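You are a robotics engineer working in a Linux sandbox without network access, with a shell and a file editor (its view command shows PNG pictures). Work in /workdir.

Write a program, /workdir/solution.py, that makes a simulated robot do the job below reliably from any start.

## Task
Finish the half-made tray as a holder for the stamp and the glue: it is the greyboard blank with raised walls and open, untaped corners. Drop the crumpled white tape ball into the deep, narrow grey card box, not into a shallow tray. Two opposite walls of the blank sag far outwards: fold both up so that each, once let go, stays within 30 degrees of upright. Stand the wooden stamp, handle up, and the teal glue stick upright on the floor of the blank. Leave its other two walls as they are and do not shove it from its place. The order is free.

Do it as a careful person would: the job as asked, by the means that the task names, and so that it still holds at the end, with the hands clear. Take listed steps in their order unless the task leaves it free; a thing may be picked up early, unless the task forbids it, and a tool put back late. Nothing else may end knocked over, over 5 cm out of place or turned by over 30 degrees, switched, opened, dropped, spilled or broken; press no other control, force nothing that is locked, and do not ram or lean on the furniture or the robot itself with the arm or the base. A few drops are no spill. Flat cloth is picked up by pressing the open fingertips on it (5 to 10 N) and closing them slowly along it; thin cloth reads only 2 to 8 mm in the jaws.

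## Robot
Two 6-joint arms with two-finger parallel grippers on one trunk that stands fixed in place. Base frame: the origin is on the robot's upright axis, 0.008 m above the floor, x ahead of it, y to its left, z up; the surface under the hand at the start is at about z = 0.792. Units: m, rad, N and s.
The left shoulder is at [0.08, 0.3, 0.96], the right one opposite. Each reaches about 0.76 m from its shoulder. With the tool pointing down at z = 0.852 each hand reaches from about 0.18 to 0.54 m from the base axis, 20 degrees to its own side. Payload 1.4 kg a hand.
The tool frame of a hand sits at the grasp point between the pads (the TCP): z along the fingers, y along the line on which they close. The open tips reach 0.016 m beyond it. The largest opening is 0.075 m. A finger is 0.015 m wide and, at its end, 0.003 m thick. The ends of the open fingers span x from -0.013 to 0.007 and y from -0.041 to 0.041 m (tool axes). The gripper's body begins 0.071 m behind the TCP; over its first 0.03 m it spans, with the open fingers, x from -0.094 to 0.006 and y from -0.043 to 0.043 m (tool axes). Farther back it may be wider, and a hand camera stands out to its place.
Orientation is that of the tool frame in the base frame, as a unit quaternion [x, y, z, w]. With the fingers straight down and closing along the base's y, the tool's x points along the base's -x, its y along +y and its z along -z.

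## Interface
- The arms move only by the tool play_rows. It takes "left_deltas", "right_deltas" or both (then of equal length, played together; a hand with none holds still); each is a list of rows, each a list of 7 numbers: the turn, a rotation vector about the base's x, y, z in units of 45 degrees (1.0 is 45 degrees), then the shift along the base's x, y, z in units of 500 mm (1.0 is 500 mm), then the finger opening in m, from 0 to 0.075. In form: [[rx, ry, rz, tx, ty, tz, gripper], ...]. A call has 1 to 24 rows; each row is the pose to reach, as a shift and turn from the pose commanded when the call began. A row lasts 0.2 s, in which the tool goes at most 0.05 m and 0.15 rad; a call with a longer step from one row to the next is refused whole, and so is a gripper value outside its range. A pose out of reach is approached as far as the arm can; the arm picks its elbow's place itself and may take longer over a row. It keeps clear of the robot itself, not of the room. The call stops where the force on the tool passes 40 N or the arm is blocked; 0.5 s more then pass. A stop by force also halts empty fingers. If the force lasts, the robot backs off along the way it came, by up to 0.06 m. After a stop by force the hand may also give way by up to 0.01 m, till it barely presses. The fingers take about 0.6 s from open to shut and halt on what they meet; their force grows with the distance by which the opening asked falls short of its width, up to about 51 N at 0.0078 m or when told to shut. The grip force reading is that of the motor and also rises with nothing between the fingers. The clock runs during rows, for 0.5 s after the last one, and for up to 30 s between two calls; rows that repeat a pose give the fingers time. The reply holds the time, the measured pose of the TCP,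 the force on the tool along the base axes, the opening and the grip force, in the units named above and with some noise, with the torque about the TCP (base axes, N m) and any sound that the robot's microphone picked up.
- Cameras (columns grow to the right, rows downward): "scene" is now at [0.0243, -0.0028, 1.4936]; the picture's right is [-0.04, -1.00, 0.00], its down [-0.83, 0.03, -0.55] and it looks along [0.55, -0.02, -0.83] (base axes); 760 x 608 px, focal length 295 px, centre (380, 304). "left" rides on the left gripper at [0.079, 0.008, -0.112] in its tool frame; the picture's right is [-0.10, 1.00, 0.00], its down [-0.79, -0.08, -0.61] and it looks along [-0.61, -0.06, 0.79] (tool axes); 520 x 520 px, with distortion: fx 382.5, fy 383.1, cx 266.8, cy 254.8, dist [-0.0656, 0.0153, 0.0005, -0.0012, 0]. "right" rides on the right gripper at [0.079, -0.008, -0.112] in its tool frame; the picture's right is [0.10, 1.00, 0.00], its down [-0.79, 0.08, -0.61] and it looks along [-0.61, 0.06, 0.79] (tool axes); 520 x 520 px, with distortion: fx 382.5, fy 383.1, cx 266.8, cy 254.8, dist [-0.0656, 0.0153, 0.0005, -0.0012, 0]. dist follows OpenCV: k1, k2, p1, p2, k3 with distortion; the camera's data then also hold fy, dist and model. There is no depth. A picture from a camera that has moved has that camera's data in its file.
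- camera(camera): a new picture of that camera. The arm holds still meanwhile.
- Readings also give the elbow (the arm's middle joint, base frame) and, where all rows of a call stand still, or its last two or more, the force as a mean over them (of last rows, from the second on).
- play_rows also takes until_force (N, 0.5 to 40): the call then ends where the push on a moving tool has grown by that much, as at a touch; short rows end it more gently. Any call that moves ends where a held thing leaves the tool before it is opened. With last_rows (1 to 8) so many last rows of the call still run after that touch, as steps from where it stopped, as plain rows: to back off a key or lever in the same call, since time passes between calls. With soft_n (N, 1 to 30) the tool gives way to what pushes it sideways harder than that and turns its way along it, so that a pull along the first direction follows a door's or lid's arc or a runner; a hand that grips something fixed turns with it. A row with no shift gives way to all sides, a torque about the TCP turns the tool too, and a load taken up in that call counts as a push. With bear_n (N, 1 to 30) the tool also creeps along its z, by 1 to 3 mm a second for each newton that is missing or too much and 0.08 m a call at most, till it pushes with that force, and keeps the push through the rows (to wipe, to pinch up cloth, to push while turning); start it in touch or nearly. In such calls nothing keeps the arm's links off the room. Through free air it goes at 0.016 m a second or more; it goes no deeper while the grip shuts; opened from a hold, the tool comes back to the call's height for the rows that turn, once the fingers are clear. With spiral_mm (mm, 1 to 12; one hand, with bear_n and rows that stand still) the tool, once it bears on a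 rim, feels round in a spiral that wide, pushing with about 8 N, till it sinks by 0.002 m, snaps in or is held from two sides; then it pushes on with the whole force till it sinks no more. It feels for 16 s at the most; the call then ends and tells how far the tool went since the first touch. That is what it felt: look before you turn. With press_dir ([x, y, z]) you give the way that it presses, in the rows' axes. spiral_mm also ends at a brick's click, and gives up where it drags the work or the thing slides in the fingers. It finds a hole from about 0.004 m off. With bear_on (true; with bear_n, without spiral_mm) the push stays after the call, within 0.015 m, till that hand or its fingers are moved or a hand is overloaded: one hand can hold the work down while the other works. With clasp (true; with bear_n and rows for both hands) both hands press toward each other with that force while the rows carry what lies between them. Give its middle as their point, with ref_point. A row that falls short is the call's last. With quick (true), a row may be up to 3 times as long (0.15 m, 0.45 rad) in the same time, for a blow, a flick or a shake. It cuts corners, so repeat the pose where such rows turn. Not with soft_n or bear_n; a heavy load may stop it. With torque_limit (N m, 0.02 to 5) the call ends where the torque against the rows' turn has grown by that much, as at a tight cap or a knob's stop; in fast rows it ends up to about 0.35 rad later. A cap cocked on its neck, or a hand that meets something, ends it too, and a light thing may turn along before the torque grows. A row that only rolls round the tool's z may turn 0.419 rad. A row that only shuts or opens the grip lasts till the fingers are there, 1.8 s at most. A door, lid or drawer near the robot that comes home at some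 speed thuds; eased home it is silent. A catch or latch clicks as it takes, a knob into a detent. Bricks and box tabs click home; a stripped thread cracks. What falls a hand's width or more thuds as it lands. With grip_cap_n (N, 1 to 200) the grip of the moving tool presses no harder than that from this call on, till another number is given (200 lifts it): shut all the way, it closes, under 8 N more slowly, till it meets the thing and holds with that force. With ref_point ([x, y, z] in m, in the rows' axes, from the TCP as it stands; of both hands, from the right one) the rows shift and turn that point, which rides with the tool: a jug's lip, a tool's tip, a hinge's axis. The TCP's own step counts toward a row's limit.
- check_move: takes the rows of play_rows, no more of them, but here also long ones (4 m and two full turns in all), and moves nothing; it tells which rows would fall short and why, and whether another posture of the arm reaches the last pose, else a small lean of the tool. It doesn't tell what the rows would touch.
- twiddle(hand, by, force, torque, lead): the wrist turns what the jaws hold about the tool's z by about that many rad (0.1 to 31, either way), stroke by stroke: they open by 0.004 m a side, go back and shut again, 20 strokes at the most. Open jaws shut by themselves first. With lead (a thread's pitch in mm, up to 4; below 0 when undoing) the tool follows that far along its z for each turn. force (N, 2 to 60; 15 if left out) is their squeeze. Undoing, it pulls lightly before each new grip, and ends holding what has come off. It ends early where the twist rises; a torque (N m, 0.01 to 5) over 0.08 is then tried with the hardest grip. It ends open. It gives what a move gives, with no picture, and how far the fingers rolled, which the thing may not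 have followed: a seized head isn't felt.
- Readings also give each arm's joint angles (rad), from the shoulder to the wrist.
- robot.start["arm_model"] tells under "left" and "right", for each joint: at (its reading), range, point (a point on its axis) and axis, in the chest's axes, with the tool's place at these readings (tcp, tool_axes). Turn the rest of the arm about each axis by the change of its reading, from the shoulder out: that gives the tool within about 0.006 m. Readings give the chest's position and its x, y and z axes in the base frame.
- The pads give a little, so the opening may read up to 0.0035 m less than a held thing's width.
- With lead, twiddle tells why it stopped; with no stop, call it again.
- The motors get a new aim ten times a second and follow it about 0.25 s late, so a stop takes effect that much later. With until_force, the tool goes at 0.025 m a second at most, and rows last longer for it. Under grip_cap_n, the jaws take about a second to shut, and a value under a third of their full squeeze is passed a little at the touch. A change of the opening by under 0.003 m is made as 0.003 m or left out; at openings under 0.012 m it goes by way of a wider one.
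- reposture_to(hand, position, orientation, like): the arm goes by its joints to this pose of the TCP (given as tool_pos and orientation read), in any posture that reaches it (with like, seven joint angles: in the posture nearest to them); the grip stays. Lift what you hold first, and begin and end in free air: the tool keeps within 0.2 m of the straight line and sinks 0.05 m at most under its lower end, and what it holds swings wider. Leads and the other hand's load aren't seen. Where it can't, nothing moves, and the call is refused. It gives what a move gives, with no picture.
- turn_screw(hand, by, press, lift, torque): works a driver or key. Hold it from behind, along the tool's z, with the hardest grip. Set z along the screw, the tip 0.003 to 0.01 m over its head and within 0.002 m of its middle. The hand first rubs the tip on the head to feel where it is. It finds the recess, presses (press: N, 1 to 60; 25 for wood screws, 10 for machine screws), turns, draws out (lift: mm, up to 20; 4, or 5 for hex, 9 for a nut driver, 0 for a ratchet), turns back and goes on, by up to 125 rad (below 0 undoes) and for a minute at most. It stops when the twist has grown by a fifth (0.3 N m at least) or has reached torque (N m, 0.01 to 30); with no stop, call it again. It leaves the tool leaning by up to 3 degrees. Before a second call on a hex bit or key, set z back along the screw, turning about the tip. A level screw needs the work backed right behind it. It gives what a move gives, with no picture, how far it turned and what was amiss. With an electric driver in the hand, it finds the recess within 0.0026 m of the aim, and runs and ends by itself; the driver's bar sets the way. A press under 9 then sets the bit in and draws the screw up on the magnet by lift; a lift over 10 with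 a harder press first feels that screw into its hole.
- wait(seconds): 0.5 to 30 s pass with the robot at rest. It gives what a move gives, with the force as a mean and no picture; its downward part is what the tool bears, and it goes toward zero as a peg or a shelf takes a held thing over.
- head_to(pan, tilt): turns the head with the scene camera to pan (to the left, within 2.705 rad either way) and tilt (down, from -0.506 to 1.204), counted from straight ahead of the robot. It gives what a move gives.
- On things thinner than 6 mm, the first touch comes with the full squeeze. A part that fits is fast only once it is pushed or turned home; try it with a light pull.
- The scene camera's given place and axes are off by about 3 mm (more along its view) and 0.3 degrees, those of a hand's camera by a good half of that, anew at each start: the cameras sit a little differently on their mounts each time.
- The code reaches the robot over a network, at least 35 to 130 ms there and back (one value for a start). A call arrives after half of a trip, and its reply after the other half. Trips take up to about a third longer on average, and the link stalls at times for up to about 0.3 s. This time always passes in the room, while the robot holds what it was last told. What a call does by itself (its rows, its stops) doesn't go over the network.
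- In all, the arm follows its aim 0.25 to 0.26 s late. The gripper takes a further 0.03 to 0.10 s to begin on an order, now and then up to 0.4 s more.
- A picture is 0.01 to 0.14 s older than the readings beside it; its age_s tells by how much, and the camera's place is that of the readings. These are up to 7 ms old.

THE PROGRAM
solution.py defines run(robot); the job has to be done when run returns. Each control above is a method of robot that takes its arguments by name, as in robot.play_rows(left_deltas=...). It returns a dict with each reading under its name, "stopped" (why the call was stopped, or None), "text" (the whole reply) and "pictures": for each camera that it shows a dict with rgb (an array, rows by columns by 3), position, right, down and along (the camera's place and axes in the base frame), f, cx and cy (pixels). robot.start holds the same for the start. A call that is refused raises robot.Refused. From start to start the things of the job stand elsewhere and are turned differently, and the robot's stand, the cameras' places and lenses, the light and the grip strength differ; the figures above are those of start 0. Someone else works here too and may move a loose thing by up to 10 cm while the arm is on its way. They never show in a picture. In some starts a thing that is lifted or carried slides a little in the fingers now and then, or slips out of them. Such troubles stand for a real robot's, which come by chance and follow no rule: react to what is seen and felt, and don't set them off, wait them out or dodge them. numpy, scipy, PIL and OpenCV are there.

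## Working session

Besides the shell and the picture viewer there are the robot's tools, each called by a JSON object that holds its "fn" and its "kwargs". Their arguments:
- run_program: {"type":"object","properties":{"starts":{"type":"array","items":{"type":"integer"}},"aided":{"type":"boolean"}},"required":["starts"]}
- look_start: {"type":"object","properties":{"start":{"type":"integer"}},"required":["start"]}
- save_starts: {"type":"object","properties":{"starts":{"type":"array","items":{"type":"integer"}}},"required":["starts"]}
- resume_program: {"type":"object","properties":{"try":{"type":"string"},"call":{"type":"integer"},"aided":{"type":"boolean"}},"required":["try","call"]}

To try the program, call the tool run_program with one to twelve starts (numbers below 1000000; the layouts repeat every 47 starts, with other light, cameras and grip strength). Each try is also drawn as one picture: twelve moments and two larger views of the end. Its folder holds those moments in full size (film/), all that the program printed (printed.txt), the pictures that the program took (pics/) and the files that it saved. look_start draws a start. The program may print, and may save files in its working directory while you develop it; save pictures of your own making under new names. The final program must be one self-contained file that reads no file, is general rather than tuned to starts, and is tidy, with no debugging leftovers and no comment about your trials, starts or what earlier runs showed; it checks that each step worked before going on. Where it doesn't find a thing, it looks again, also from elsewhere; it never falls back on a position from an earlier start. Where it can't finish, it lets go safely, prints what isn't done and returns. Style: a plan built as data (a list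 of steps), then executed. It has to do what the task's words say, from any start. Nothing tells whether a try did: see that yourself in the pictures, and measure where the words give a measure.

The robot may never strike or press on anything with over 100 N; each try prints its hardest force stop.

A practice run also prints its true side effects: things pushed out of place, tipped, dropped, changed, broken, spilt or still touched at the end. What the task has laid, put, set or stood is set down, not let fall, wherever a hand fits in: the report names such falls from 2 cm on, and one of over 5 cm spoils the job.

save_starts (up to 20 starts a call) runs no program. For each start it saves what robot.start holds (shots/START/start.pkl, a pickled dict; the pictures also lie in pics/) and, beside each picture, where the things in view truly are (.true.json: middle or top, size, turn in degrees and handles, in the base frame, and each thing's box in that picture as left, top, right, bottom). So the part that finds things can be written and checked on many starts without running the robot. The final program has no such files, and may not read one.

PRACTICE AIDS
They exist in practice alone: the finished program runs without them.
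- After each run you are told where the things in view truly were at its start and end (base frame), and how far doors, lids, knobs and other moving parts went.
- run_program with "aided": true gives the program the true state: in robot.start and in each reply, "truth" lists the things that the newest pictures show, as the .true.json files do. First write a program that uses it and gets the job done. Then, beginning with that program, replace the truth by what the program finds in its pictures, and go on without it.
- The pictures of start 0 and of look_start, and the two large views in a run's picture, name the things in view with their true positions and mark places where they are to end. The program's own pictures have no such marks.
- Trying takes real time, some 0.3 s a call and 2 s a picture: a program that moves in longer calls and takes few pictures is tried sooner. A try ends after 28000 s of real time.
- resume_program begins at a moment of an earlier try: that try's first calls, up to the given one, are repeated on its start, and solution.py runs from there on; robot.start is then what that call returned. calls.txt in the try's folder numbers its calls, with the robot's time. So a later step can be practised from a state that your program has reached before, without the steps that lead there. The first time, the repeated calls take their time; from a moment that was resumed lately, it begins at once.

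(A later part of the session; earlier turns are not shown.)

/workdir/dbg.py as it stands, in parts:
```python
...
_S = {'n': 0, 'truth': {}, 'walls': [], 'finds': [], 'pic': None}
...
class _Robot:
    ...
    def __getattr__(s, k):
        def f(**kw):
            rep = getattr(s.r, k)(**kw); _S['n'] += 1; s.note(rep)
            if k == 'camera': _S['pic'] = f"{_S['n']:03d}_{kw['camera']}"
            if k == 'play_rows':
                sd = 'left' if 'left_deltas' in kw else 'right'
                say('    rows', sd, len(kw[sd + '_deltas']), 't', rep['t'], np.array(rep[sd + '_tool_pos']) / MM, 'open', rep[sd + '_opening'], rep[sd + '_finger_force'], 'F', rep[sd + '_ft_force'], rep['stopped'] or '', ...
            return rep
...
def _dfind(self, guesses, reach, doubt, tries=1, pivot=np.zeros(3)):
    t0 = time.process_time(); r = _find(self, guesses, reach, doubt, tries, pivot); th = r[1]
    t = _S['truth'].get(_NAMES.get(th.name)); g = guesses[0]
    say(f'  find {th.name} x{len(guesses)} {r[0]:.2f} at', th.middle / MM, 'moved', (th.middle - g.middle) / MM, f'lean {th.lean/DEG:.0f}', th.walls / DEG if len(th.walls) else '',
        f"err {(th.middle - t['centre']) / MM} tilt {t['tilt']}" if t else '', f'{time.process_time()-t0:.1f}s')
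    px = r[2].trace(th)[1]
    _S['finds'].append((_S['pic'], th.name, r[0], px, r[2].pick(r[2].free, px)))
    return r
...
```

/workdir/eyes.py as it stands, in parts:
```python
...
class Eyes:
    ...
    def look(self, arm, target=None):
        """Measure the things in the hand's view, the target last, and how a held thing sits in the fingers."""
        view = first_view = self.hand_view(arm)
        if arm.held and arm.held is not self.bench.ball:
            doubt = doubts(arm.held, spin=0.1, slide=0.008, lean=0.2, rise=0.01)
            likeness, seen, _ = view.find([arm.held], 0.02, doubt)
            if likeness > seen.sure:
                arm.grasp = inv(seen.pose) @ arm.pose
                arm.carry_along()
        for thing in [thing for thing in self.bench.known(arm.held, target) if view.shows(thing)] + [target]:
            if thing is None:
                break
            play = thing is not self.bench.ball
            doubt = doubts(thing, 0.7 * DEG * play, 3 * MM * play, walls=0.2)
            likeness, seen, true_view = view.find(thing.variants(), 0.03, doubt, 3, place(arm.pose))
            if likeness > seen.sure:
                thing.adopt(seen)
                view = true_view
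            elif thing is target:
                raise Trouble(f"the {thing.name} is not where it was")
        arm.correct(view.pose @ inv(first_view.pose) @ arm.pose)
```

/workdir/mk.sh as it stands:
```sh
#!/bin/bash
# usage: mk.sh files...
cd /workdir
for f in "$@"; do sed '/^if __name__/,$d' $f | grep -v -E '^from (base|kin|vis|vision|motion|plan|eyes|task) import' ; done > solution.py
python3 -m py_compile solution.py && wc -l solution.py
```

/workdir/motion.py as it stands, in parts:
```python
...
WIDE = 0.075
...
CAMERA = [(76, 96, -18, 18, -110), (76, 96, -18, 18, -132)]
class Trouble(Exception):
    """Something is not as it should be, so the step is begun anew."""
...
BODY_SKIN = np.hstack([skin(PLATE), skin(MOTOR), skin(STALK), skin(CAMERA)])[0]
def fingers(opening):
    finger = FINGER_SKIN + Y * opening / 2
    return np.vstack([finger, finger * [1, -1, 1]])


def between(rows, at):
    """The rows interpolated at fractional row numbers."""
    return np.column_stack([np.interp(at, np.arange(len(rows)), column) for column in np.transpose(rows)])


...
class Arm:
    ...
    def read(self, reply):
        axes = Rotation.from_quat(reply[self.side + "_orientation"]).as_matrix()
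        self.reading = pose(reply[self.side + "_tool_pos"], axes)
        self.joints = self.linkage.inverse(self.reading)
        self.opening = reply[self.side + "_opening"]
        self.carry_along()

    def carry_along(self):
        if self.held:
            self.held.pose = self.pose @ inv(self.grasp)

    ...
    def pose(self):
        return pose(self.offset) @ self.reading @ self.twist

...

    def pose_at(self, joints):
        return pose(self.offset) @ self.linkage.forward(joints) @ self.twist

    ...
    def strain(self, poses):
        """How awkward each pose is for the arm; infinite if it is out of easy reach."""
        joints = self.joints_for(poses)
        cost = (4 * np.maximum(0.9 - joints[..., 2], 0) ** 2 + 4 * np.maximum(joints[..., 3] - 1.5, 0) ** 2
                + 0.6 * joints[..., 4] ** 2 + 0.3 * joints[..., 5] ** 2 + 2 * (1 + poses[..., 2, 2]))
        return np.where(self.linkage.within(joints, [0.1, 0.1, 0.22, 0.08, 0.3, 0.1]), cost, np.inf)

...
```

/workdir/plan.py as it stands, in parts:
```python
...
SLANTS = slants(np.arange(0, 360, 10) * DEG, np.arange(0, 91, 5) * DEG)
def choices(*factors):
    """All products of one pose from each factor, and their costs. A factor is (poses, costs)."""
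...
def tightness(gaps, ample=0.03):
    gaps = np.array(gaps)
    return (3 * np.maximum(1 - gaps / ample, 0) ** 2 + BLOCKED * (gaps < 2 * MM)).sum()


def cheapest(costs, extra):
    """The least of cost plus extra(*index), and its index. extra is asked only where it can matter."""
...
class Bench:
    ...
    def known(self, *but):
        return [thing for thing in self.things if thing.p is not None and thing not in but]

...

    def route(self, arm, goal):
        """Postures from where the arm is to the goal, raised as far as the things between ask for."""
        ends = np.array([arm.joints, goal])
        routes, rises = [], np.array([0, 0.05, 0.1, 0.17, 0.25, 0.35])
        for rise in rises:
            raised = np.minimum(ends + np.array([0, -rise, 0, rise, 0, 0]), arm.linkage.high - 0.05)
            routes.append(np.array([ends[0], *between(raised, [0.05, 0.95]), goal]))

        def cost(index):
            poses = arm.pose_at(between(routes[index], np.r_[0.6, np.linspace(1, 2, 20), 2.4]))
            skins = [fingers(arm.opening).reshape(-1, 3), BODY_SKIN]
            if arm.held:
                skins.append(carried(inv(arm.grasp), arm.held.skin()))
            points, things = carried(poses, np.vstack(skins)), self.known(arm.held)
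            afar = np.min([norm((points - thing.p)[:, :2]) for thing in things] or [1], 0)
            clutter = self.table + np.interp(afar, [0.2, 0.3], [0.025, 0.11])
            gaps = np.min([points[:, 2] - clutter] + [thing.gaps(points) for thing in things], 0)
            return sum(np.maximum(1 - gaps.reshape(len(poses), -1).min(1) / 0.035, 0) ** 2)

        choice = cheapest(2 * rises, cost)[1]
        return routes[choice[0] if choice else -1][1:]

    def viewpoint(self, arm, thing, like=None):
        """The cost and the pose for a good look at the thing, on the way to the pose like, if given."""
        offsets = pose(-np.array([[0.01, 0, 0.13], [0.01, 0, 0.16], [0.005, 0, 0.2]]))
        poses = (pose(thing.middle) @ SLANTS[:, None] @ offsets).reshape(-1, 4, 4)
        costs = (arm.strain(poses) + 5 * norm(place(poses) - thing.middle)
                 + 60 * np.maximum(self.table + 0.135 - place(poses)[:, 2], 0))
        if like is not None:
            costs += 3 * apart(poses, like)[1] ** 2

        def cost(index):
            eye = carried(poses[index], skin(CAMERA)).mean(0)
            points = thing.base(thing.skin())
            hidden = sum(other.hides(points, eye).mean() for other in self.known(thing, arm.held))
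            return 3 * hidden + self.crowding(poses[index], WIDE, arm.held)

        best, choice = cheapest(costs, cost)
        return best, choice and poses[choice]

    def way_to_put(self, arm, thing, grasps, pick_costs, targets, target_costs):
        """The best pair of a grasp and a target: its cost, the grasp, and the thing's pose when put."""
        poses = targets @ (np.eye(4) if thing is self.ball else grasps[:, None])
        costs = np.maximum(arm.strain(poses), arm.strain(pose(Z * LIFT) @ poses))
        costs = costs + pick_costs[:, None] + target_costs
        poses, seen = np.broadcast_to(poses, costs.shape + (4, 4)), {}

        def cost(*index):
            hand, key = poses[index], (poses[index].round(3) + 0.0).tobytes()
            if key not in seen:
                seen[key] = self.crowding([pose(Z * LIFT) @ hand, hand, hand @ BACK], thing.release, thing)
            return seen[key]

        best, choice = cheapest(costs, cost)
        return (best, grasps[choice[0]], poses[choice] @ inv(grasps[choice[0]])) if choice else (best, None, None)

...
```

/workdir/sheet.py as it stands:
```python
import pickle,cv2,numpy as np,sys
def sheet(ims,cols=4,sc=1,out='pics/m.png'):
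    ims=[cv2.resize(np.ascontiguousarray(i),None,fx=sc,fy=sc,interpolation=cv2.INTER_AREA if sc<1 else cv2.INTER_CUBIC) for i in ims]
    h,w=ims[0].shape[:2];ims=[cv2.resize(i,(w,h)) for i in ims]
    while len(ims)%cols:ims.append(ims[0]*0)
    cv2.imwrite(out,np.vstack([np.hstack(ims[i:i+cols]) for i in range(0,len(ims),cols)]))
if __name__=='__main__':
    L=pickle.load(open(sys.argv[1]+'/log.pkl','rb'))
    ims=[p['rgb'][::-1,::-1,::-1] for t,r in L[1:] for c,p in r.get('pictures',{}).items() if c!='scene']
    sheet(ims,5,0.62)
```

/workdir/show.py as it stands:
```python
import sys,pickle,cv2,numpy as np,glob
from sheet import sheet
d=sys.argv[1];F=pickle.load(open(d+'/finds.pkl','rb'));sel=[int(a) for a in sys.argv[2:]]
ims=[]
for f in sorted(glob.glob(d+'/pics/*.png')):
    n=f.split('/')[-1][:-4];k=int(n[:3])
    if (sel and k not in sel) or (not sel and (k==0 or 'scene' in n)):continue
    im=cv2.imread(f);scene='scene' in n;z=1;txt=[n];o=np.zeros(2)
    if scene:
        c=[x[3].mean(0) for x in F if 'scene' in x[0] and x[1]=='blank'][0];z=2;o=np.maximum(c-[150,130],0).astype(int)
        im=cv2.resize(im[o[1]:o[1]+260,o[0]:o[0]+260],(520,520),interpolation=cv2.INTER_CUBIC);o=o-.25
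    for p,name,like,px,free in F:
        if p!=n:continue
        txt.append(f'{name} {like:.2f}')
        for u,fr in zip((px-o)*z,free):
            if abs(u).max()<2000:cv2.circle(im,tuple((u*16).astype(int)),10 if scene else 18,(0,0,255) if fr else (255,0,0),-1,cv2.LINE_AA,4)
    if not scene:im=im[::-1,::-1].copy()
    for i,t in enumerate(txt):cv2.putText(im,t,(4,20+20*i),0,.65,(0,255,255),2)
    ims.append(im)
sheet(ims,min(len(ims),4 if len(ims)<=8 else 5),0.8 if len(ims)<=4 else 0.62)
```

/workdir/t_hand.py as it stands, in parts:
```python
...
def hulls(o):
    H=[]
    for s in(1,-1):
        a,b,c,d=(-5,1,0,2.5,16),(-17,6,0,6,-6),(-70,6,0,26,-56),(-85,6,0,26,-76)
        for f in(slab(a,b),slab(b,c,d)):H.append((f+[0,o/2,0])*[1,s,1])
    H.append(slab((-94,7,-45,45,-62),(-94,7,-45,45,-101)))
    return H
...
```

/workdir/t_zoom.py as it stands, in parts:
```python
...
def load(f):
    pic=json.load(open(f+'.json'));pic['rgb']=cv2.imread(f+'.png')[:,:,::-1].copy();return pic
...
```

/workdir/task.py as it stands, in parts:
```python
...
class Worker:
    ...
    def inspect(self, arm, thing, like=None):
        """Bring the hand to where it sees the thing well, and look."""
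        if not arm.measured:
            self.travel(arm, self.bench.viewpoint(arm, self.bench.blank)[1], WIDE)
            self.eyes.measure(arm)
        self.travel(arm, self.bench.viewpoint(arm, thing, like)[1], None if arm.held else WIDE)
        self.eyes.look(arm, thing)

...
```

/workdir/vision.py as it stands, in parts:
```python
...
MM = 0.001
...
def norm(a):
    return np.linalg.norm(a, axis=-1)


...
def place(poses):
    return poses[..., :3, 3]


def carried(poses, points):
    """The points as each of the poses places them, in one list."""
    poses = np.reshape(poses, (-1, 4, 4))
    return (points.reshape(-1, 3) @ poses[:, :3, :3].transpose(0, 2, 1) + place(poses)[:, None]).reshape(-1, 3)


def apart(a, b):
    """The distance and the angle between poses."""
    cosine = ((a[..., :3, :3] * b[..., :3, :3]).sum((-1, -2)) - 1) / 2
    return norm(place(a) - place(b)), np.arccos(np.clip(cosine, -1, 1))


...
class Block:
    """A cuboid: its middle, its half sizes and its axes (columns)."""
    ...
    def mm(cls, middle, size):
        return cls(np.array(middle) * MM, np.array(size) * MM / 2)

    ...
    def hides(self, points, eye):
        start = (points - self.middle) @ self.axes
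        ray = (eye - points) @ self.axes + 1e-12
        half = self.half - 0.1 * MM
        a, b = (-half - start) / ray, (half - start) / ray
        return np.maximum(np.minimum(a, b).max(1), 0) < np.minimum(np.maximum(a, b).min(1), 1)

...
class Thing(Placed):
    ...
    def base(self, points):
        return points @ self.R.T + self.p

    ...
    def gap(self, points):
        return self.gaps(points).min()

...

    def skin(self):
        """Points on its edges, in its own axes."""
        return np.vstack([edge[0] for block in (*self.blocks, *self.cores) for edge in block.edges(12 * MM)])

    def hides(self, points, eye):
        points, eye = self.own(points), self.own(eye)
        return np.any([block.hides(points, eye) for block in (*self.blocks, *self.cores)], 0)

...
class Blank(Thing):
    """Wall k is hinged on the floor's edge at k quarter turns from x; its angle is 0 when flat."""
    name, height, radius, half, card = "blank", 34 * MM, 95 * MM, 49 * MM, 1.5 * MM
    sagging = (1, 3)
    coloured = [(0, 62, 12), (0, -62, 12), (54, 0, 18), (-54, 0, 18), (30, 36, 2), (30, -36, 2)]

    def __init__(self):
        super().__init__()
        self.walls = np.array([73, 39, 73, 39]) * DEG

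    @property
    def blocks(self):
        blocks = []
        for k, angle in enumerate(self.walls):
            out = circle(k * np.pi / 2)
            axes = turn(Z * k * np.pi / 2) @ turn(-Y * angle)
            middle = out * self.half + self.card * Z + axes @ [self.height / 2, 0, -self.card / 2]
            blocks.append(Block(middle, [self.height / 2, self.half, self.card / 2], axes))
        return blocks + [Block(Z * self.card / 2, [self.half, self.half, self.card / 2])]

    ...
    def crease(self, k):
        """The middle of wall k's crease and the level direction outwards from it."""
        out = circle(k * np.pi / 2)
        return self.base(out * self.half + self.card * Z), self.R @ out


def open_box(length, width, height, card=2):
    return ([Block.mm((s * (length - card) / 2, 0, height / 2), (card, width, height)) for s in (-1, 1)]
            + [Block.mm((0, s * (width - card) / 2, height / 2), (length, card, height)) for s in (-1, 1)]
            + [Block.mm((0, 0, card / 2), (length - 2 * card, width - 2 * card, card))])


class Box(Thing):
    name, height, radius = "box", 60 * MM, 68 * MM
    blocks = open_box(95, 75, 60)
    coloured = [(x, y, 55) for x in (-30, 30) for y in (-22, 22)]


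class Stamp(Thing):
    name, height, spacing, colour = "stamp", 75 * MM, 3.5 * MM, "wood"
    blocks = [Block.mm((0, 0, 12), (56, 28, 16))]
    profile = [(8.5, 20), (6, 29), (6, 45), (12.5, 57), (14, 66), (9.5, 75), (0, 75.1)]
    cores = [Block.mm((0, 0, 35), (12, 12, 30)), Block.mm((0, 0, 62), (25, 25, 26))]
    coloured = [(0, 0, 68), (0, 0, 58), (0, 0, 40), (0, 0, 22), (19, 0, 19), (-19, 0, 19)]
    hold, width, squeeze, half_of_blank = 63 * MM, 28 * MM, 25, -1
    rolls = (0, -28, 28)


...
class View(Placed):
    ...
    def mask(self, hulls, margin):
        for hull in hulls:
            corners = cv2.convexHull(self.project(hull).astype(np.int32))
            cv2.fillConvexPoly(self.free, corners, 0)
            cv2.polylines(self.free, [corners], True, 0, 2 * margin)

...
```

View /workdir/pics/m.png

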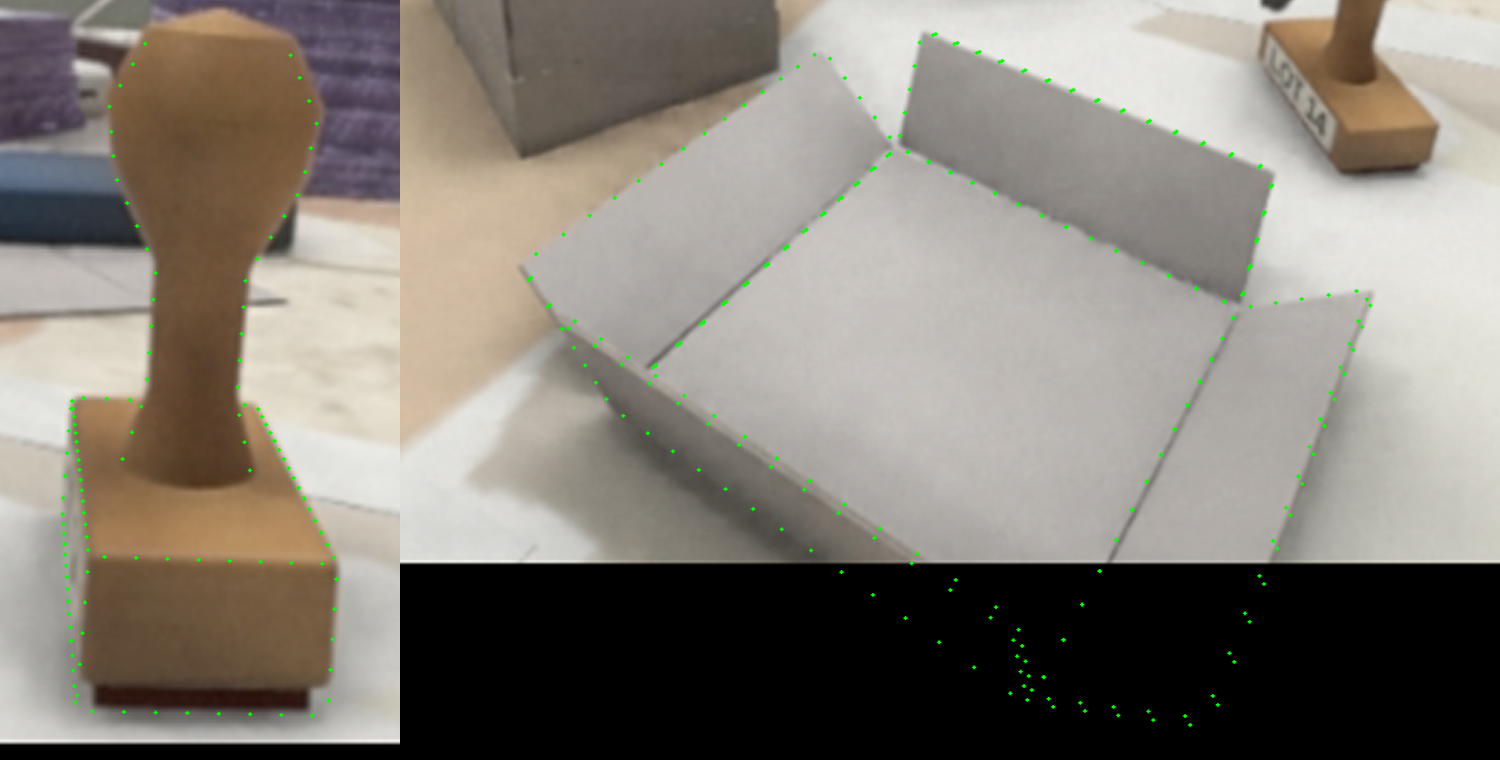

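```bash
cd /workdir && python3 - <<'EOF'
s=open('vision.py').read()
s=s.replace('"blank", 34 * MM, 95 * MM, 49 * MM, 1.5 * MM','"blank", 33.5 * MM, 95 * MM, 49.4 * MM, 1.3 * MM')
s=s.replace('''            middle = out * self.half + self.card * Z + axes @ [self.height / 2, 0, -self.card / 2]
            blocks.append(Block(middle, [self.height / 2, self.half, self.card / 2], axes))''','''            middle = out * self.half + (Z * self.card + axes[:, 0] * self.height) / 2
            blocks.append(Block(middle, [self.height / 2, self.half - self.card / 2, self.card / 2], axes))''')
s=s.replace('return self.base(out * self.half + self.card * Z)','return self.base(out * self.half + Z * self.card / 2)')
s=s.replace('''    blocks = [Block.mm((0, 0, 12), (56, 28, 16))]
    profile = [(8.5, 20), (6, 29), (6, 45), (12.5, 57), (14, 66), (9.5, 75), (0, 75.1)]
    cores = [Block.mm((0, 0, 35), (12, 12, 30)), Block.mm((0, 0, 62), (25, 25, 26))]
    coloured = [(0, 0, 68), (0, 0, 58), (0, 0, 40), (0, 0, 22), (19, 0, 19), (-19, 0, 19)]''','''    blocks = [Block.mm((0, 0, 10), (56, 28, 14)), Block.mm((0, 0, 1.5), (52, 24, 3))]
    profile = [(8.3, 17), (6, 26), (6, 42), (12.3, 54), (14, 63), (9.5, 72), (0, 75)]
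    cores = [Block.mm((0, 0, 33), (12, 12, 32)), Block.mm((0, 0, 61), (25, 25, 26))]
    coloured = [(0, 0, 66), (0, 0, 56), (0, 0, 38), (0, 0, 20), (19, 0, 16), (-19, 0, 16)]''')
s=s.replace('63 * MM, 28 * MM, 25, -1','61 * MM, 28 * MM, 25, -1')
s=s.replace('blocks = open_box(95, 75, 60)','blocks = open_box(94.7, 74.7, 60)').replace('height, card=2)','height, card=1.6)')
open('vision.py','w').write(s)

s=open('plan.py').read()
a=s.index('    def route');b=s.index('    def way_to_put')
s=s[:a]+'''    def route(self, arm, goal):
        """Postures from where the arm is to the goal, raised as far as the things between ask for."""
        ends, things = np.array([arm.joints, goal]), self.known(arm.held)
        routes, rises = [], np.array([0, 0.04, 0.08, 0.13, 0.2, 0.3])
        for rise in rises:
            raised = np.minimum(ends + [0, -rise, 0, rise, 0, 0], arm.linkage.high - 0.05)
            routes.append(np.array([ends[0], *between(raised, [0.02, 0.98]), ends[1]]))

        def cost(index):
            poses = arm.pose_at(between(routes[index], np.r_[0.3, 0.6, np.linspace(1, 2, 20), 2.4, 2.7]))
            points = carried(poses, arm.skin())
            afar = np.min([norm((points - thing.p)[:, :2]) for thing in things] or [1], 0)
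            clutter = self.table + np.interp(afar, [0.2, 0.3], [0.02, 0.11])
            gaps = np.min([points[:, 2] - clutter] + [thing.gaps(points) for thing in things], 0)
            gaps = gaps.reshape(len(poses), -1).min(1)
            return sum(np.maximum(1 - gaps / 0.035, 0) ** 2 + 10 * np.maximum(1 - gaps / 0.012, 0))

        choice = cheapest(2 * rises, cost)[1]
        return routes[choice[0] if choice else -1][1:]

    def viewpoint(self, arm, thing, like=None):
        """A pose for a good look at the thing, on the way to the pose like, if that is given."""
        aside = [0, -0.06, 0.06] if arm.held else [0]
        poses, costs = choices((pose(thing.middle) @ SLANTS, 0),
                               (pose(np.outer([-0.14, -0.17, -0.21], Z) - X * 0.005), [0, 0.15, 0.35]),
                               (pose(np.outer(aside, Y)), 0))
        costs += arm.strain(poses) + 60 * np.maximum(self.table + 0.135 - place(poses)[:, 2], 0)
        if like is not None:
            costs += 3 * apart(poses, like)[1] ** 2
        points, others = thing.base(thing.skin()), self.known(arm.held)

        def cost(index):
            eye = skin(CAMERA)[0].mean(0)
            hidden = sum(other.hides(points, carried(poses[index], eye)[0]).mean()
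                         for other in others if other is not thing)
            if arm.held:
                hidden += arm.held.hides(carried(arm.pose @ inv(poses[index]), points),
                                         carried(arm.pose, eye)[0]).mean()
            hand = carried(poses[index], arm.skin(None if arm.held else WIDE))
            return 4 * hidden + tightness([other.gap(hand) for other in others], 0.04)

        choice = cheapest(costs, cost)[1]
        if not choice:
            raise Trouble(f"the {arm.side} hand cannot get a view of the {thing.name}")
        return poses[choice]

'''+s[b:]
open('plan.py','w').write(s)
s=open('motion.py').read()
s=s.replace('''    def pose_at(self''','''    def skin(self, opening=None):
        """Points all over the hand and what it holds, in the tool's axes."""
        held = [carried(inv(self.grasp), self.held.skin())] if self.held else []
        return np.vstack([*fingers(opening or self.opening), BODY_SKIN, *held])

    def pose_at(self''')
open('motion.py','w').write(s)
s=open('task.py').read()
s=s.replace('self.bench.blank)[1], WIDE','self.bench.blank), WIDE').replace('thing, like)[1], None','thing, like), None')
open('task.py','w').write(s)
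s=open('eyes.py').read()
s=s.replace('''                arm.carry_along()
''','''                arm.carry_along()
        if arm.held:
            view.mask(arm.held.hulls(), 8)
''')
open('eyes.py','w').write(s)
s=open('vision.py').read()
s=s.replace('''    def skin(self):''','''    def hulls(self):
        corners = np.array(list(itertools.product((-1, 1), repeat=3)))
        return [self.base(block.middle + corners * block.half @ block.axes.T)
                for block in (*self.blocks, *self.cores)]

    def skin(self):''')
open('vision.py','w').write(s)
s=open('dbg.py').read()
s=s.replace('''_S['pic'] = f"{_S['n']:03d}_{kw['camera']}"''','''_S['k'] = _S.get('k', -1) + 1; _S['pic'] = (_S['k'], _S['n'], kw['camera'])''')
s=s.replace("(th.middle - t['centre'])","((th.p if th.name == 'blank' else th.middle) - t['centre'])")
open('dbg.py','w').write(s)
s=open('show.py').read()
s=s.replace("for f in sorted(glob.glob(d+'/pics/*.png')):","for j,f in enumerate(sorted(glob.glob(d+'/pics/*.png'))[3:]):")
s=s.replace("k=int(n[:3])","k=([x[0][1] for x in F if x[0][0]==j]+[0])[0];n=f'[{k}] '+n").replace("(k==0 or 'scene' in n)","('scene' in n)").replace("if p!=n:continue","if p[0]!=j:continue")
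s=s.replace("im=cv2.imread(f);","im=cv2.imread(f);J=json.load(open(f[:-3]+'json'));im=cv2.undistort(im,np.array([[J['f'],0,J['cx']],[0,J['fy'],J['cy']],[0,0,1]]),np.array(J['dist'],float)) if 'dist' in J else im;").replace('import sys,','import json,sys,')
open('show.py','w').write(s)
EOF
OMP_NUM_THREADS=1 python3 mock.py 0 14 5 && ./mk.sh vision.py motion.py plan.py eyes.py task.py dbg.py
```

```text
0 calls 80 rows 397 {'table': 40, 'blank': 13, 'box': 23, 'stamp': 16, 'glue': 26, 'ball': 27} 8
14 calls 79 rows 401 {'table': 42, 'blank': 23, 'box': 23, 'stamp': 21, 'glue': 22, 'ball': 23} 12
5 calls 80 rows 414 {'table': 41, 'blank': 20, 'box': 29, 'stamp': 15, 'glue': 25, 'ball': 22} 10
1163 solution.py
```

{"fn": "run_program", "kwargs": {"starts": [0,3,19,31], "aided": true}}

```text
start 0: the program ran to its end; ended at 179 s after 111 calls; force stops 0; side effects: none; picture: runs/013_start0/film.png
truly, at the start (base frame, m): crumpled tape ball middle [0.567, -0.045, 0.815], turned -86.0 degrees; deep card box middle [0.6, 0.114, 0.822], turned 71.0 degrees; blank wall middle [0.568, -0.107, 0.803], turned to 39.2 degrees (shut 0.0, open 90.0); blank wall middle [0.563, 0.018, 0.803], turned to 39.2 degrees (shut 0.0, open 90.0); lot stamp middle [0.708, -0.087, 0.829], turned -135.0 degrees; greyboard blank middle [0.566, -0.045, 0.792], turned -88.0 degrees; glue stick middle [0.566, 0.239, 0.84], turned -166.0 degrees; cream card strip middle [0.493, 0.383, 0.792], turned -86.0 degrees; cream card strip middle [0.482, 0.407, 0.793], turned -86.0 degrees; cream card strip middle [0.551, 0.435, 0.792], turned -86.0 degrees; white card strip middle [0.507, 0.48, 0.793], turned -86.0 degrees; white card strip middle [0.388, 0.511, 0.792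], turned -86.0 degrees; blank wall middle [0.511, -0.047, 0.809], turned to 73.1 degrees (shut 0.0, open 90.0); tape roll middle [0.655, -0.453, 0.864], turned to -0.0 degrees (shut 0.0, open 360.0); grey card tray middle [0.42, 0.588, 0.81], turned -178.0 degrees; tape dispenser middle [0.657, -0.484, 0.839], turned -86.0 degrees
truly, at the end (base frame, m): crumpled tape ball middle [0.609, 0.121, 0.815], turned -70.0 degrees; deep card box middle [0.6, 0.114, 0.822], turned 71.0 degrees; blank wall middle [0.573, -0.084, 0.809], turned to 73.9 degrees (shut 0.0, open 90.0); blank wall middle [0.567, 0.024, 0.81], turned to 76.6 degrees (shut 0.0, open 90.0); lot stamp middle [0.564, -0.052, 0.831], turned -175.0 degrees; greyboard blank middle [0.57, -0.029, 0.792], turned -87.0 degrees; glue stick middle [0.548, -0.01, 0.842], turned 109.0 degrees; white card strip middle [0.388, 0.511, 0.792], turned -86.0 degrees; grey card tray middle [0.42, 0.588, 0.81], turned -178.0 degrees; cream card strip middle [0.424, 0.593, 0.794], turned 165.0 degrees; cream card strip middle [0.482, 0.407, 0.793], turned -86.0 degrees; white card strip middle [0.507, 0.48, 0.793], turned -86.0 degrees; grey card strip middle [0.435, 0.689, 0.808], turned -159.0 degrees; white card strip middle [0.435, 0.697, 0.811], turned -166.0 degrees; white card strip middle [0.435, 0.69, 0.802], turned -173.0 degrees; cream card strip middle [0.493, 0.383, 0.792], turned -86.0 degrees
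truly, parts that move: blank wall turns from 0 (shut) to 90 (open) degrees: 39.2 at the start, 39 to 39.2 on the way, 39 at the end; blank wall turns from 0 (shut) to 90 (open) degrees: 39.2 at the start, 38.9 to 39.2 on the way, 38.9 at the end; blank wall turns from 0 (shut) to 90 (open) degrees: 73.1 at the start, 73.1 to 73.2 on the way, 73.2 at the end; tape roll turns from 0 (shut) to 360 (open) degrees: -0 at the start, -0 to -0 on the way, -0 at the end; blank wall turns from 0 (shut) to 90 (open) degrees: 73.1 at the start, 73.1 to 73.2 on the way, 73.2 at the end; blank wall turns from 0 (shut) to 90 (open) degrees: 0 at the start, 0 to 0 on the way, 0 at the end; blank wall turns from 0 (shut) to 90 (open) degrees: 0 at the start, 0 to 0 on the way, 0 at the end; blank wall turns from 0 (shut) to 90 (open) degrees: -0.1 at the start, -0.1 to -0.1 on the way, -0.1 at the end
fold [1] the blank is not where it was

start 3: the program ran to its end; ended at 128 s after 73 calls; force stops 0; side effects: none; picture: runs/013_start3/film.png
truly, at the start (base frame, m): crumpled tape ball middle [0.59, -0.085, 0.818], turned -95.0 degrees; deep card box middle [0.631, 0.054, 0.824], turned -160.0 degrees; blank wall middle [0.581, -0.147, 0.806], turned to 39.2 degrees (shut 0.0, open 90.0); blank wall middle [0.597, -0.023, 0.806], turned to 39.2 degrees (shut 0.0, open 90.0); lot stamp middle [0.616, -0.273, 0.831], turned -136.0 degrees; greyboard blank middle [0.589, -0.085, 0.795], turned -97.0 degrees; glue stick middle [0.501, 0.025, 0.842], turned 7.0 degrees; cream card strip middle [0.583, 0.375, 0.796], turned -95.0 degrees; cream card strip middle [0.59, 0.349, 0.794], turned -95.0 degrees; white card strip middle [0.508, 0.494, 0.794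], turned -95.0 degrees; blank wall middle [0.535, -0.078, 0.811], turned to 73.1 degrees (shut 0.0, open 90.0); tape roll middle [0.608, -0.502, 0.866], turned to -0.0 degrees (shut 0.0, open 360.0); cream card strip middle [0.656, 0.391, 0.794], turned -95.0 degrees; tape dispenser middle [0.605, -0.534, 0.841], turned -95.0 degrees; grey card tray middle [0.552, 0.563, 0.812], turned 173.0 degrees; cream card strip middle [0.558, 0.568, 0.796], turned 156.0 degrees
truly, at the end (base frame, m): crumpled tape ball middle [0.634, 0.055, 0.818], turned -119.0 degrees; deep card box middle [0.629, 0.059, 0.824], turned -158.0 degrees; blank wall middle [0.582, -0.146, 0.805], turned to 38.6 degrees (shut 0.0, open 90.0); blank wall middle [0.599, -0.022, 0.805], turned to 38.6 degrees (shut 0.0, open 90.0); lot stamp middle [0.591, -0.061, 0.833], turned 172.0 degrees; greyboard blank middle [0.59, -0.084, 0.795], turned -98.0 degrees; glue stick middle [0.567, -0.105, 0.844], turned 0.0 degrees; grey card tray middle [0.132, -0.611, 0.67], turned 7.0 degrees; grey card tray middle [0.176, -0.692, 0.644], turned -104.0 degrees; grey card tray middle [0.146, -0.666, 0.625], turned 41.0 degrees; grey card tray middle [0.161, -0.768, 0.679], turned -144.0 degrees; grey card tray middle [0.046, -0.719, 0.658], turned -165.0 degrees; white card strip middle [0.508, 0.494, 0.794], turned -95.0 degrees; tape strip end middle [0.601, -0.582, 0.877], turned -95.0 degrees; tape strip middle [0.598, -0.612, 0.877], turned -95.0 degrees; grey card tray middle [0.175, -0.658, 0.581], turned 61.0 degrees
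truly, parts that move: blank wall turns from 0 (shut) to 90 (open) degrees: 39.2 at the start, 38.6 to 39.2 on the way, 38.6 at the end; blank wall turns from 0 (shut) to 90 (open) degrees: 39.2 at the start, 38.6 to 39.2 on the way, 38.6 at the end; blank wall turns from 0 (shut) to 90 (open) degrees: 73.1 at the start, 73.1 to 73.2 on the way, 73.2 at the end; tape roll turns from 0 (shut) to 360 (open) degrees: -0 at the start, -0 to -0 on the way, -0 at the end; blank wall turns from 0 (shut) to 90 (open) degrees: 73.1 at the start, 73.1 to 73.2 on the way, 73.2 at the end; blank wall turns from 0 (shut) to 90 (open) degrees: 0 at the start, 0 to 0 on the way, 0 at the end; blank wall turns from 0 (shut) to 90 (open) degrees: -0.1 at the start, -0.1 to -0.1 on the way, -0.1 at the end; blank wall turns from 0 (shut) to 90 (open) degrees: 0 at the start, 0 to 0 on the way, 0 at the end
fold [3] no way to fold the wall
fold [3] no way to fold the wall
fold [1] no way to fold the wall
fold [1] no way to fold the wall

start 19: the program ran to its end; ended at 65 s after 31 calls; force stops 0; side effects: none; picture: runs/013_start19/film.png
truly, at the start (base frame, m): crumpled tape ball middle [0.604, -0.14, 0.822], turned -97.0 degrees; deep card box middle [0.674, 0.114, 0.829], turned 175.0 degrees; blank wall middle [0.594, -0.203, 0.81], turned to 39.2 degrees (shut 0.0, open 90.0); blank wall middle [0.612, -0.079, 0.81], turned to 39.2 degrees (shut 0.0, open 90.0); lot stamp middle [0.649, -0.298, 0.836], turned 37.0 degrees; greyboard blank middle [0.603, -0.141, 0.799], turned -99.0 degrees; glue stick middle [0.622, 0.045, 0.847], turned -54.0 degrees; white card strip middle [0.535, 0.439, 0.799], turned -97.0 degrees; cream card strip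 middle [0.607, 0.319, 0.8], turned -97.0 degrees; cream card strip middle [0.613, 0.293, 0.799], turned -97.0 degrees; blank wall middle [0.549, -0.132, 0.816], turned to 73.1 degrees (shut 0.0, open 90.0); white card strip middle [0.645, 0.386, 0.8], turned -97.0 degrees; grey card tray middle [0.58, 0.508, 0.817], turned 171.0 degrees; cream card strip middle [0.586, 0.512, 0.801], turned 154.0 degrees; cream card strip middle [0.68, 0.334, 0.799], turned -97.0 degrees; blank wall middle [0.657, -0.149, 0.816], turned to 73.1 degrees (shut 0.0, open 90.0)
truly, at the end (base frame, m): crumpled tape ball middle [0.598, -0.138, 0.822], turned -90.0 degrees; deep card box middle [0.674, 0.114, 0.829], turned 175.0 degrees; blank wall middle [0.598, -0.202, 0.81], turned to 37.8 degrees (shut 0.0, open 90.0); blank wall middle [0.616, -0.077, 0.81], turned to 36.3 degrees (shut 0.0, open 90.0); lot stamp middle [0.649, -0.298, 0.836], turned 37.0 degrees; greyboard blank middle [0.607, -0.14, 0.799], turned -98.0 degrees; glue stick middle [0.622, 0.045, 0.847], turned -54.0 degrees; white card strip middle [0.535, 0.439, 0.799], turned -97.0 degrees; grey card tray middle [0.134, -0.657, 0.675], turned 5.0 degrees; grey card tray middle [0.58, 0.508, 0.817], turned 171.0 degrees; cream card strip middle [0.586, 0.512, 0.801], turned 154.0 degrees; grey card tray middle [0.176, -0.738, 0.649], turned -105.0 degrees; grey card tray middle [0.147, -0.712, 0.629], turned 40.0 degrees; cream card strip middle [0.607, 0.319, 0.8], turned -97.0 degrees; grey card tray middle [-0.058, -0.582, 0.664], turned -142.0 degrees; tape roll middle [0.613, -0.558, 0.871], turned to -0.0 degrees (shut 0.0, open 360.0)
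truly, parts that move: blank wall turns from 0 (shut) to 90 (open) degrees: 39.2 at the start, 39.2 to 39.2 on the way, 39.2 at the end; blank wall turns from 0 (shut) to 90 (open) degrees: 39.2 at the start, 39.2 to 39.2 on the way, 39.2 at the end; blank wall turns from 0 (shut) to 90 (open) degrees: 73.1 at the start, 73.1 to 73.1 on the way, 73.1 at the end; blank wall turns from 0 (shut) to 90 (open) degrees: 73.1 at the start, 73.1 to 73.1 on the way, 73.1 at the end; tape roll turns from 0 (shut) to 360 (open) degrees: -0 at the start, -0 to -0 on the way, -0 at the end; blank wall turns from 0 (shut) to 90 (open) degrees: 0 at the start, 0 to 0 on the way, 0 at the end; blank wall turns from 0 (shut) to 90 (open) degrees: -0.1 at the start, -0.1 to -0.1 on the way, -0.1 at the end; blank wall turns from 0 (shut) to 90 (open) degrees: 0 at the start, 0 to 0 on the way, 0 at the end
bin_ball [] the ball is not in the fingers
bin_ball [] the ball is not where it was
fold [3] no way to fold the wall
fold [3] no way to fold the wall
fold [1] no way to fold the wall
fold [1] no way to fold the wall
stand ['stamp'] no way to move the stamp
stand ['stamp'] no way to move the stamp
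stand ['glue'] no way to move the glue
stand ['glue'] no way to move the glue

start 31: the program ran to its end; ended at 130 s after 74 calls; force stops 0; side effects: none; picture: runs/013_start31/film.png
truly, at the start (base frame, m): crumpled tape ball middle [0.612, 0.016, 0.818], turned -83.0 degrees; deep card box middle [0.628, 0.158, 0.824], turned 106.0 degrees; blank wall middle [0.616, -0.047, 0.806], turned to 39.2 degrees (shut 0.0, open 90.0); blank wall middle [0.606, 0.078, 0.806], turned to 39.2 degrees (shut 0.0, open 90.0); lot stamp middle [0.589, -0.098, 0.832], turned 14.0 degrees; greyboard blank middle [0.611, 0.016, 0.795], turned -85.0 degrees; glue stick middle [0.587, 0.267, 0.843], turned 9.0 degrees; cream card strip middle [0.521, 0.44, 0.795], turned -83.0 degrees; cream card strip middle [0.509, 0.464, 0.796], turned -83.0 degrees; white card strip middle [0.411, 0.564, 0.795], turned -83.0 degrees; cream card strip middle [0.577, 0.495, 0.795], turned -83.0 degrees; white card strip middle [0.531, 0.538, 0.796], turned -83.0 degrees; tape roll middle [0.716, -0.388, 0.866], turned to -0.0 degrees (shut 0.0, open 360.0); blank wall middle [0.556, 0.011, 0.812], turned to 73.1 degrees (shut 0.0, open 90.0); tape dispenser middle [0.72, -0.42, 0.841], turned -83.0 degrees; grey card tray middle [0.44, 0.642, 0.812], turned -175.0 degrees
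truly, at the end (base frame, m): crumpled tape ball middle [0.608, 0.167, 0.818], turned -86.0 degrees; deep card box middle [0.622, 0.16, 0.824], turned 109.0 degrees; blank wall middle [0.616, -0.047, 0.806], turned to 38.9 degrees (shut 0.0, open 90.0); blank wall middle [0.606, 0.078, 0.806], turned to 38.9 degrees (shut 0.0, open 90.0); lot stamp middle [0.602, 0.037, 0.833], turned 5.0 degrees; greyboard blank middle [0.611, 0.016, 0.795], turned -85.0 degrees; glue stick middle [0.634, -0.009, 0.844], turned 15.0 degrees; white card strip middle [0.411, 0.564, 0.795], turned -83.0 degrees; grey card tray middle [0.069, -0.566, 0.66], turned -128.0 degrees; grey card tray middle [0.44, 0.642, 0.812], turned -175.0 degrees; cream card strip middle [0.444, 0.647, 0.797], turned 168.0 degrees; grey card tray middle [0.273, -0.595, 0.671], turned 19.0 degrees; grey card tray middle [0.145, -0.632, 0.65], turned 34.0 degrees; grey card tray middle [0.212, -0.717, 0.659], turned -153.0 degrees; cream card strip middle [0.509, 0.464, 0.796], turned -83.0 degrees; grey card strip middle [0.451, 0.743, 0.81], turned -157.0 degrees
truly, parts that move: blank wall turns from 0 (shut) to 90 (open) degrees: 39.2 at the start, 38.9 to 39.2 on the way, 38.9 at the end; blank wall turns from 0 (shut) to 90 (open) degrees: 39.2 at the start, 38.9 to 39.2 on the way, 38.9 at the end; tape roll turns from 0 (shut) to 360 (open) degrees: -0 at the start, -0 to -0 on the way, -0 at the end; blank wall turns from 0 (shut) to 90 (open) degrees: 73.1 at the start, 73.1 to 73.3 on the way, 73.3 at the end; blank wall turns from 0 (shut) to 90 (open) degrees: 73.1 at the start, 73.1 to 73.3 on the way, 73.3 at the end; blank wall turns from 0 (shut) to 90 (open) degrees: 0 at the start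, 0 to 0 on the way, 0 at the end; blank wall turns from 0 (shut) to 90 (open) degrees: -0.1 at the start, -0.1 to -0.1 on the way, -0.1 at the end; blank wall turns from 0 (shut) to 90 (open) degrees: 0 at the start, 0 to 0 on the way, 0 at the end
fold [3] no way to fold the wall
fold [3] no way to fold the wall
fold [1] no way to fold the wall
fold [1] no way to fold the wall
```

```bash
cd /workdir; f(){ sed 's/  */ /g; s/\[ /[/g; s/ F \[[^]]*\]//' | cut -c1-150; }; d=runs/013_start0; awk '/fold 3/,/pick stamp/' $d/out.txt | grep -E 'rows|find blank|TROU|arm' | f | sed -n '6,42p'; echo; d=runs/013_start19; grep -E 'rows|find b|TROU|arm' $d/out.txt | f | sed -n '10,26p'; python3 show.py $d
```

```text
[31] arm [0.6 -0.5 2.8] [1.1 -0.5 0.6] table 796.1
[32] rows right 4 t 67.2 [572.4 -111. 857.4] open 0.05 0.0 true [566. -45. 792.] y-88 t0 [39.0, 38.9, 73.2, 73.2, 0.0]
[33] find blank x13 0.53 at [566.8 -45.3 812.9] moved [1.1 -1. 0. ] lean 0 [72.3 37.4 71.4 38.6] err [0.8 -0.3 4.1] tilt 0 0.2s
[33] arm [0.7 -0.5 3.4] [1. -0.6 0.6] table 796.1
[34] rows right 2 t 68.8 [574.6 -109.8 858.2] open 0.0359 0.1 true [566. -45. 792.] y-88 t0 [39.0, 38.9, 73.2, 73.2, 0.0]
[35] rows right 2 t 69.7 [571.3 -109.9 839.9] open 0.0359 0.0 true [566. -45. 792.] y-88 t0 [39.0, 38.9, 73.2, 73.2, 0.0]
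[36] rows right 4 t 71.1 [571.9 -109.8 815.5] open 0.0359 0.1 true [566. -45. 792.] y-88 t0 [39.0, 38.9, 73.2, 73.2, 0.0]
[37] rows right 2 t 72.2 [571.7 -109.6 814. ] open 0.0221 0.1 true [566. -44. 792.] y-88 t0 [38.6, 38.9, 73.2, 73.2, 0.0]
[38] rows right 7 t 74.2 [575.6 -88.4 838.3] open 0.0002 50.8 true [572. -37. 792.] y-87 t0 [87.9, 38.6, 73.4, 73.4, 0.0, -0.1]
[39] rows right 2 t 75.1 [575.6 -88.3 838.4] open 0.0002 51.2 true [572. -37. 792.] y-87 t0 [88.0, 38.6, 73.4, 73.4, 0.0, -0.1]
[40] rows right 3 t 76.3 [576. -89.4 838.2] open 0.0002 51.2 true [572. -37. 792.] y-87 t0 [88.1, 38.6, 73.4, 73.5, 0.0, -0.1]
[41] rows right 3 t 77.4 [571.1 -98. 830.3] open 0.0283 0.0 true [571. -32. 792.] y-87 t0 [74.9, 38.6, 73.5, 73.5, 0.0]
[42] rows right 3 t 78.6 [571.7 -97.4 861.2] open 0.0283 0.0 true [571. -32. 792.] y-87 t0 [74.9, 38.6, 73.5, 73.5, 0.0]
[43] rows right 5 t 80.2 [500.6 -55.2 931.7] open 0.0748 0.0 true [571. -32. 792.] y-87 t0 [74.9, 38.6, 73.5, 73.5, 0.0]
[44] find blank x13 0.69 at [570.9 -31.5 812.9] moved [4.1 13.8 0. ] lean 0 [71.2 37.8 72.4 74.1] err [-0.1 0.5 4.1] tilt 0 0.2s
[44] arm [0.5 -0.8 3.1] [1.2 -0.5 0.5] table 796.1
[45] rows right 16 t 84.4 [218.5 -497.8 997.7] open 0.0748 0.0 true [571. -32. 792.] y-87 t0 [74.9, 38.6]
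[46] find blank x1 0.72 at [571.9 -27.6 812.9] moved [0.9 3.9 0. ] lean 0 [71.2 37.8 72.4 74.1] err [0.9 4.4 4.1] tilt 0 0.1s
[47] rows left 17 t 88.7 [494.5 -23.1 930.1] open 0.0748 0.1 true [571. -32. 792.] y-87 t0 [74.9, 38.6, 73.5, 73.5, 0.0, 0.0, -0.1]
[48] find blank x13 0.72 at [572.8 -33.8 812.9] moved [1.9 -2.4 0. ] lean 0 [70.3 37.1 72.6 73.4] err [1.8 -1.8 4.1] tilt 0 0.2s
[48] arm [-0.9 1.8 0.6] [-0. 1.1 -2.2] table 796.1
[49] rows left 10 t 91.8 [551.2 34.5 849.2] open 0.0506 0.1 true [571. -32. 792.] y-87 t0 [74.9, 38.6, 73.5, 73.5, 0.0, 0.0, -0.1]
[50] find blank x13 0.36 at [533.2 -32.7 812.9] moved [-39.6 1.1 0. ] lean 0 [31.7 40.8 104.3 126.6] err [-37.8 -0.7 4.1] tilt 0 0.3s
[50] TROUBLE the blank is not where it was
[51] rows left 21 t 97.1 [232.9 489.7 992.3] open 0.0506 0.1 true [571. -32. 792.] y-87 t0 [74.9, 38.6]
[52] find blank x1 0.72 at [571.6 -27.5 812.9] moved [-1.2 6.3 0. ] lean 0 [70.3 37.1 72.6 73.4] err [0.6 4.5 4.1] tilt 0 0.1s
[53] rows left 18 t 101.6 [496.5 -27.2 927.7] open 0.0748 0.1 true [571. -32. 792.] y-87 t0 [74.9, 38.6, 73.5, 73.5, 0.0, 0.0, -0.1]
[54] find blank x13 0.74 at [571.9 -33.1 812.9] moved [-0.9 0.8 0. ] lean 0 [68. 38.7 72.9 73.5] err [0.9 -1.1 4.1] tilt 0 0.2s
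[54] arm [-0.9 1.7 0.5] [-0.5 1.2 -1.8] table 796.1
[55] rows left 8 t 104.2 [540.9 33.6 850.2] open 0.0506 0.0 true [571. -32. 792.] y-87 t0 [74.9, 38.6, 73.5, 73.5, 0.0, 0.0, -0.1]
[56] find blank x13 0.75 at [572.4 -31.6 812.9] moved [0.4 1.4 0. ] lean 0 [71.9 38. 73.2 73.4] err [1.4 0.4 4.1] tilt 0 0.3s
[56] arm [-0.9 1.7 1.2] [-0.4 1.4 -1.8] table 796.1
[57] rows left 2 t 105.8 [542.6 32.6 851.1] open 0.0357 0.0 true [571. -32. 792.] y-87 t0 [74.9, 38.6, 73.5, 73.5, 0.0, 0.0, -0.1]
[58] rows left 1 t 106.5 [542.5 30.7 839.8] open 0.0357 0.0 true [571. -32. 792.] y-87 t0 [74.9, 38.6, 73.5, 73.5, 0.0, 0.0, -0.1]
[59] rows left 4 t 107.9 [542.3 30.9 815.8] open 0.0357 0.0 true [571. -32. 792.] y-87 t0 [74.9, 38.6, 73.5, 73.5, 0.0, 0.0, -0.1]
[60] rows left 2 t 109.0 [543.3 30.5 816.8] open 0.0216 0.9 true [570. -27. 792.] y-88 t0 [74.6, 43.1, 73.5, 73.5, 0.0, 0.0, -0.1]
[61] rows left 7 t 111.0 [542.1 15. 830.3] open 0.0006 50.6 true [570. -28. 795.] y-87 t2 [73.9, 87.5, 73.4, 73.7, 0.0, 0.0, -0.1]

[7] arm [0.4 -1.9 0.1] [-0.3 0.7 -0.7] table 799.5
[8] rows right 2 t 30.0 [544.9 -170.4 941.9] open 0.0749 0.0 true [604. -140. 822.] y-97 t0 
[9] find blank x13 0.68 at [605.2 -140.3 816.2] moved [0.1 -1.8 0. ] lean 0 [72. 38.7 71. 39.6] err [2.2 0.7 0.5] tilt 0 0.2s
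[9] find ball x1 0.34 at [602.3 -144.4 822.8] moved [-6.9 6.1 0. ] lean 0 err [-1.7 -4.4 0.8] tilt 0 0.1s
[9] arm [0.6 -1.9 -2.2] [0. 0.6 -0.8] table 799.5
[10] rows right 4 t 33.7 [566.6 -157.1 872.2] open 0.0749 0.0 true [604. -140. 822.] y-97 t0 
[11] find blank x13 0.65 at [603.8 -137.6 816.2] moved [-1.4 2.7 0. ] lean 0 [72.6 38.7 70.3 36.8] err [0.8 3.4 0.5] tilt 0 0.3s
[11] find ball x1 0.20 at [632.5 -115.1 822.8] moved [30.2 29.3 0. ] lean 0 err [28.5 24.9 0.8] tilt 0 0.1s
[11] arm [0.7 -2. -0.8] [-0.2 0.9 -0.6] table 799.5
[12] rows right 5 t 35.9 [631.3 -114.1 828.3] open 0.0749 0.0 true [607. -140. 822.] y-96 t0 
[13] rows right 1 t 36.7 [631.6 -113.4 827.5] open 0.0749 0.0 true [607. -140. 822.] y-96 t0 
[14] rows right 1 t 37.6 [631.9 -112.9 825.6] open 0.0749 0.0 true [607. -140. 822.] y-96 t0 
[15] rows right 2 t 43.0 [631. -113.5 822.3] open 0.0 0.2 true [601. -137. 822.] y-92 t0 
[15] TROUBLE the ball is not in the fingers
[16] rows right 22 t 48.0 [207.9 -507.2 990.1] open 0.0 0.0 true [598. -138. 822.] y-90 t0 
[17] find blank x1 0.58 at [612.2 -150.2 816.2] moved [8.3 -12.5 0. ] lean 0 [72.6 38.7 70.3 36.8] err [5.2 -10.2 0.5] tilt 0 0.1s
[17] find box x1 0.59 at [675.9 103.7 829.5] moved [-0.2 0. 0. ] lean 0 err [1.9 -10.3 0.5] tilt 0 0.0s
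```

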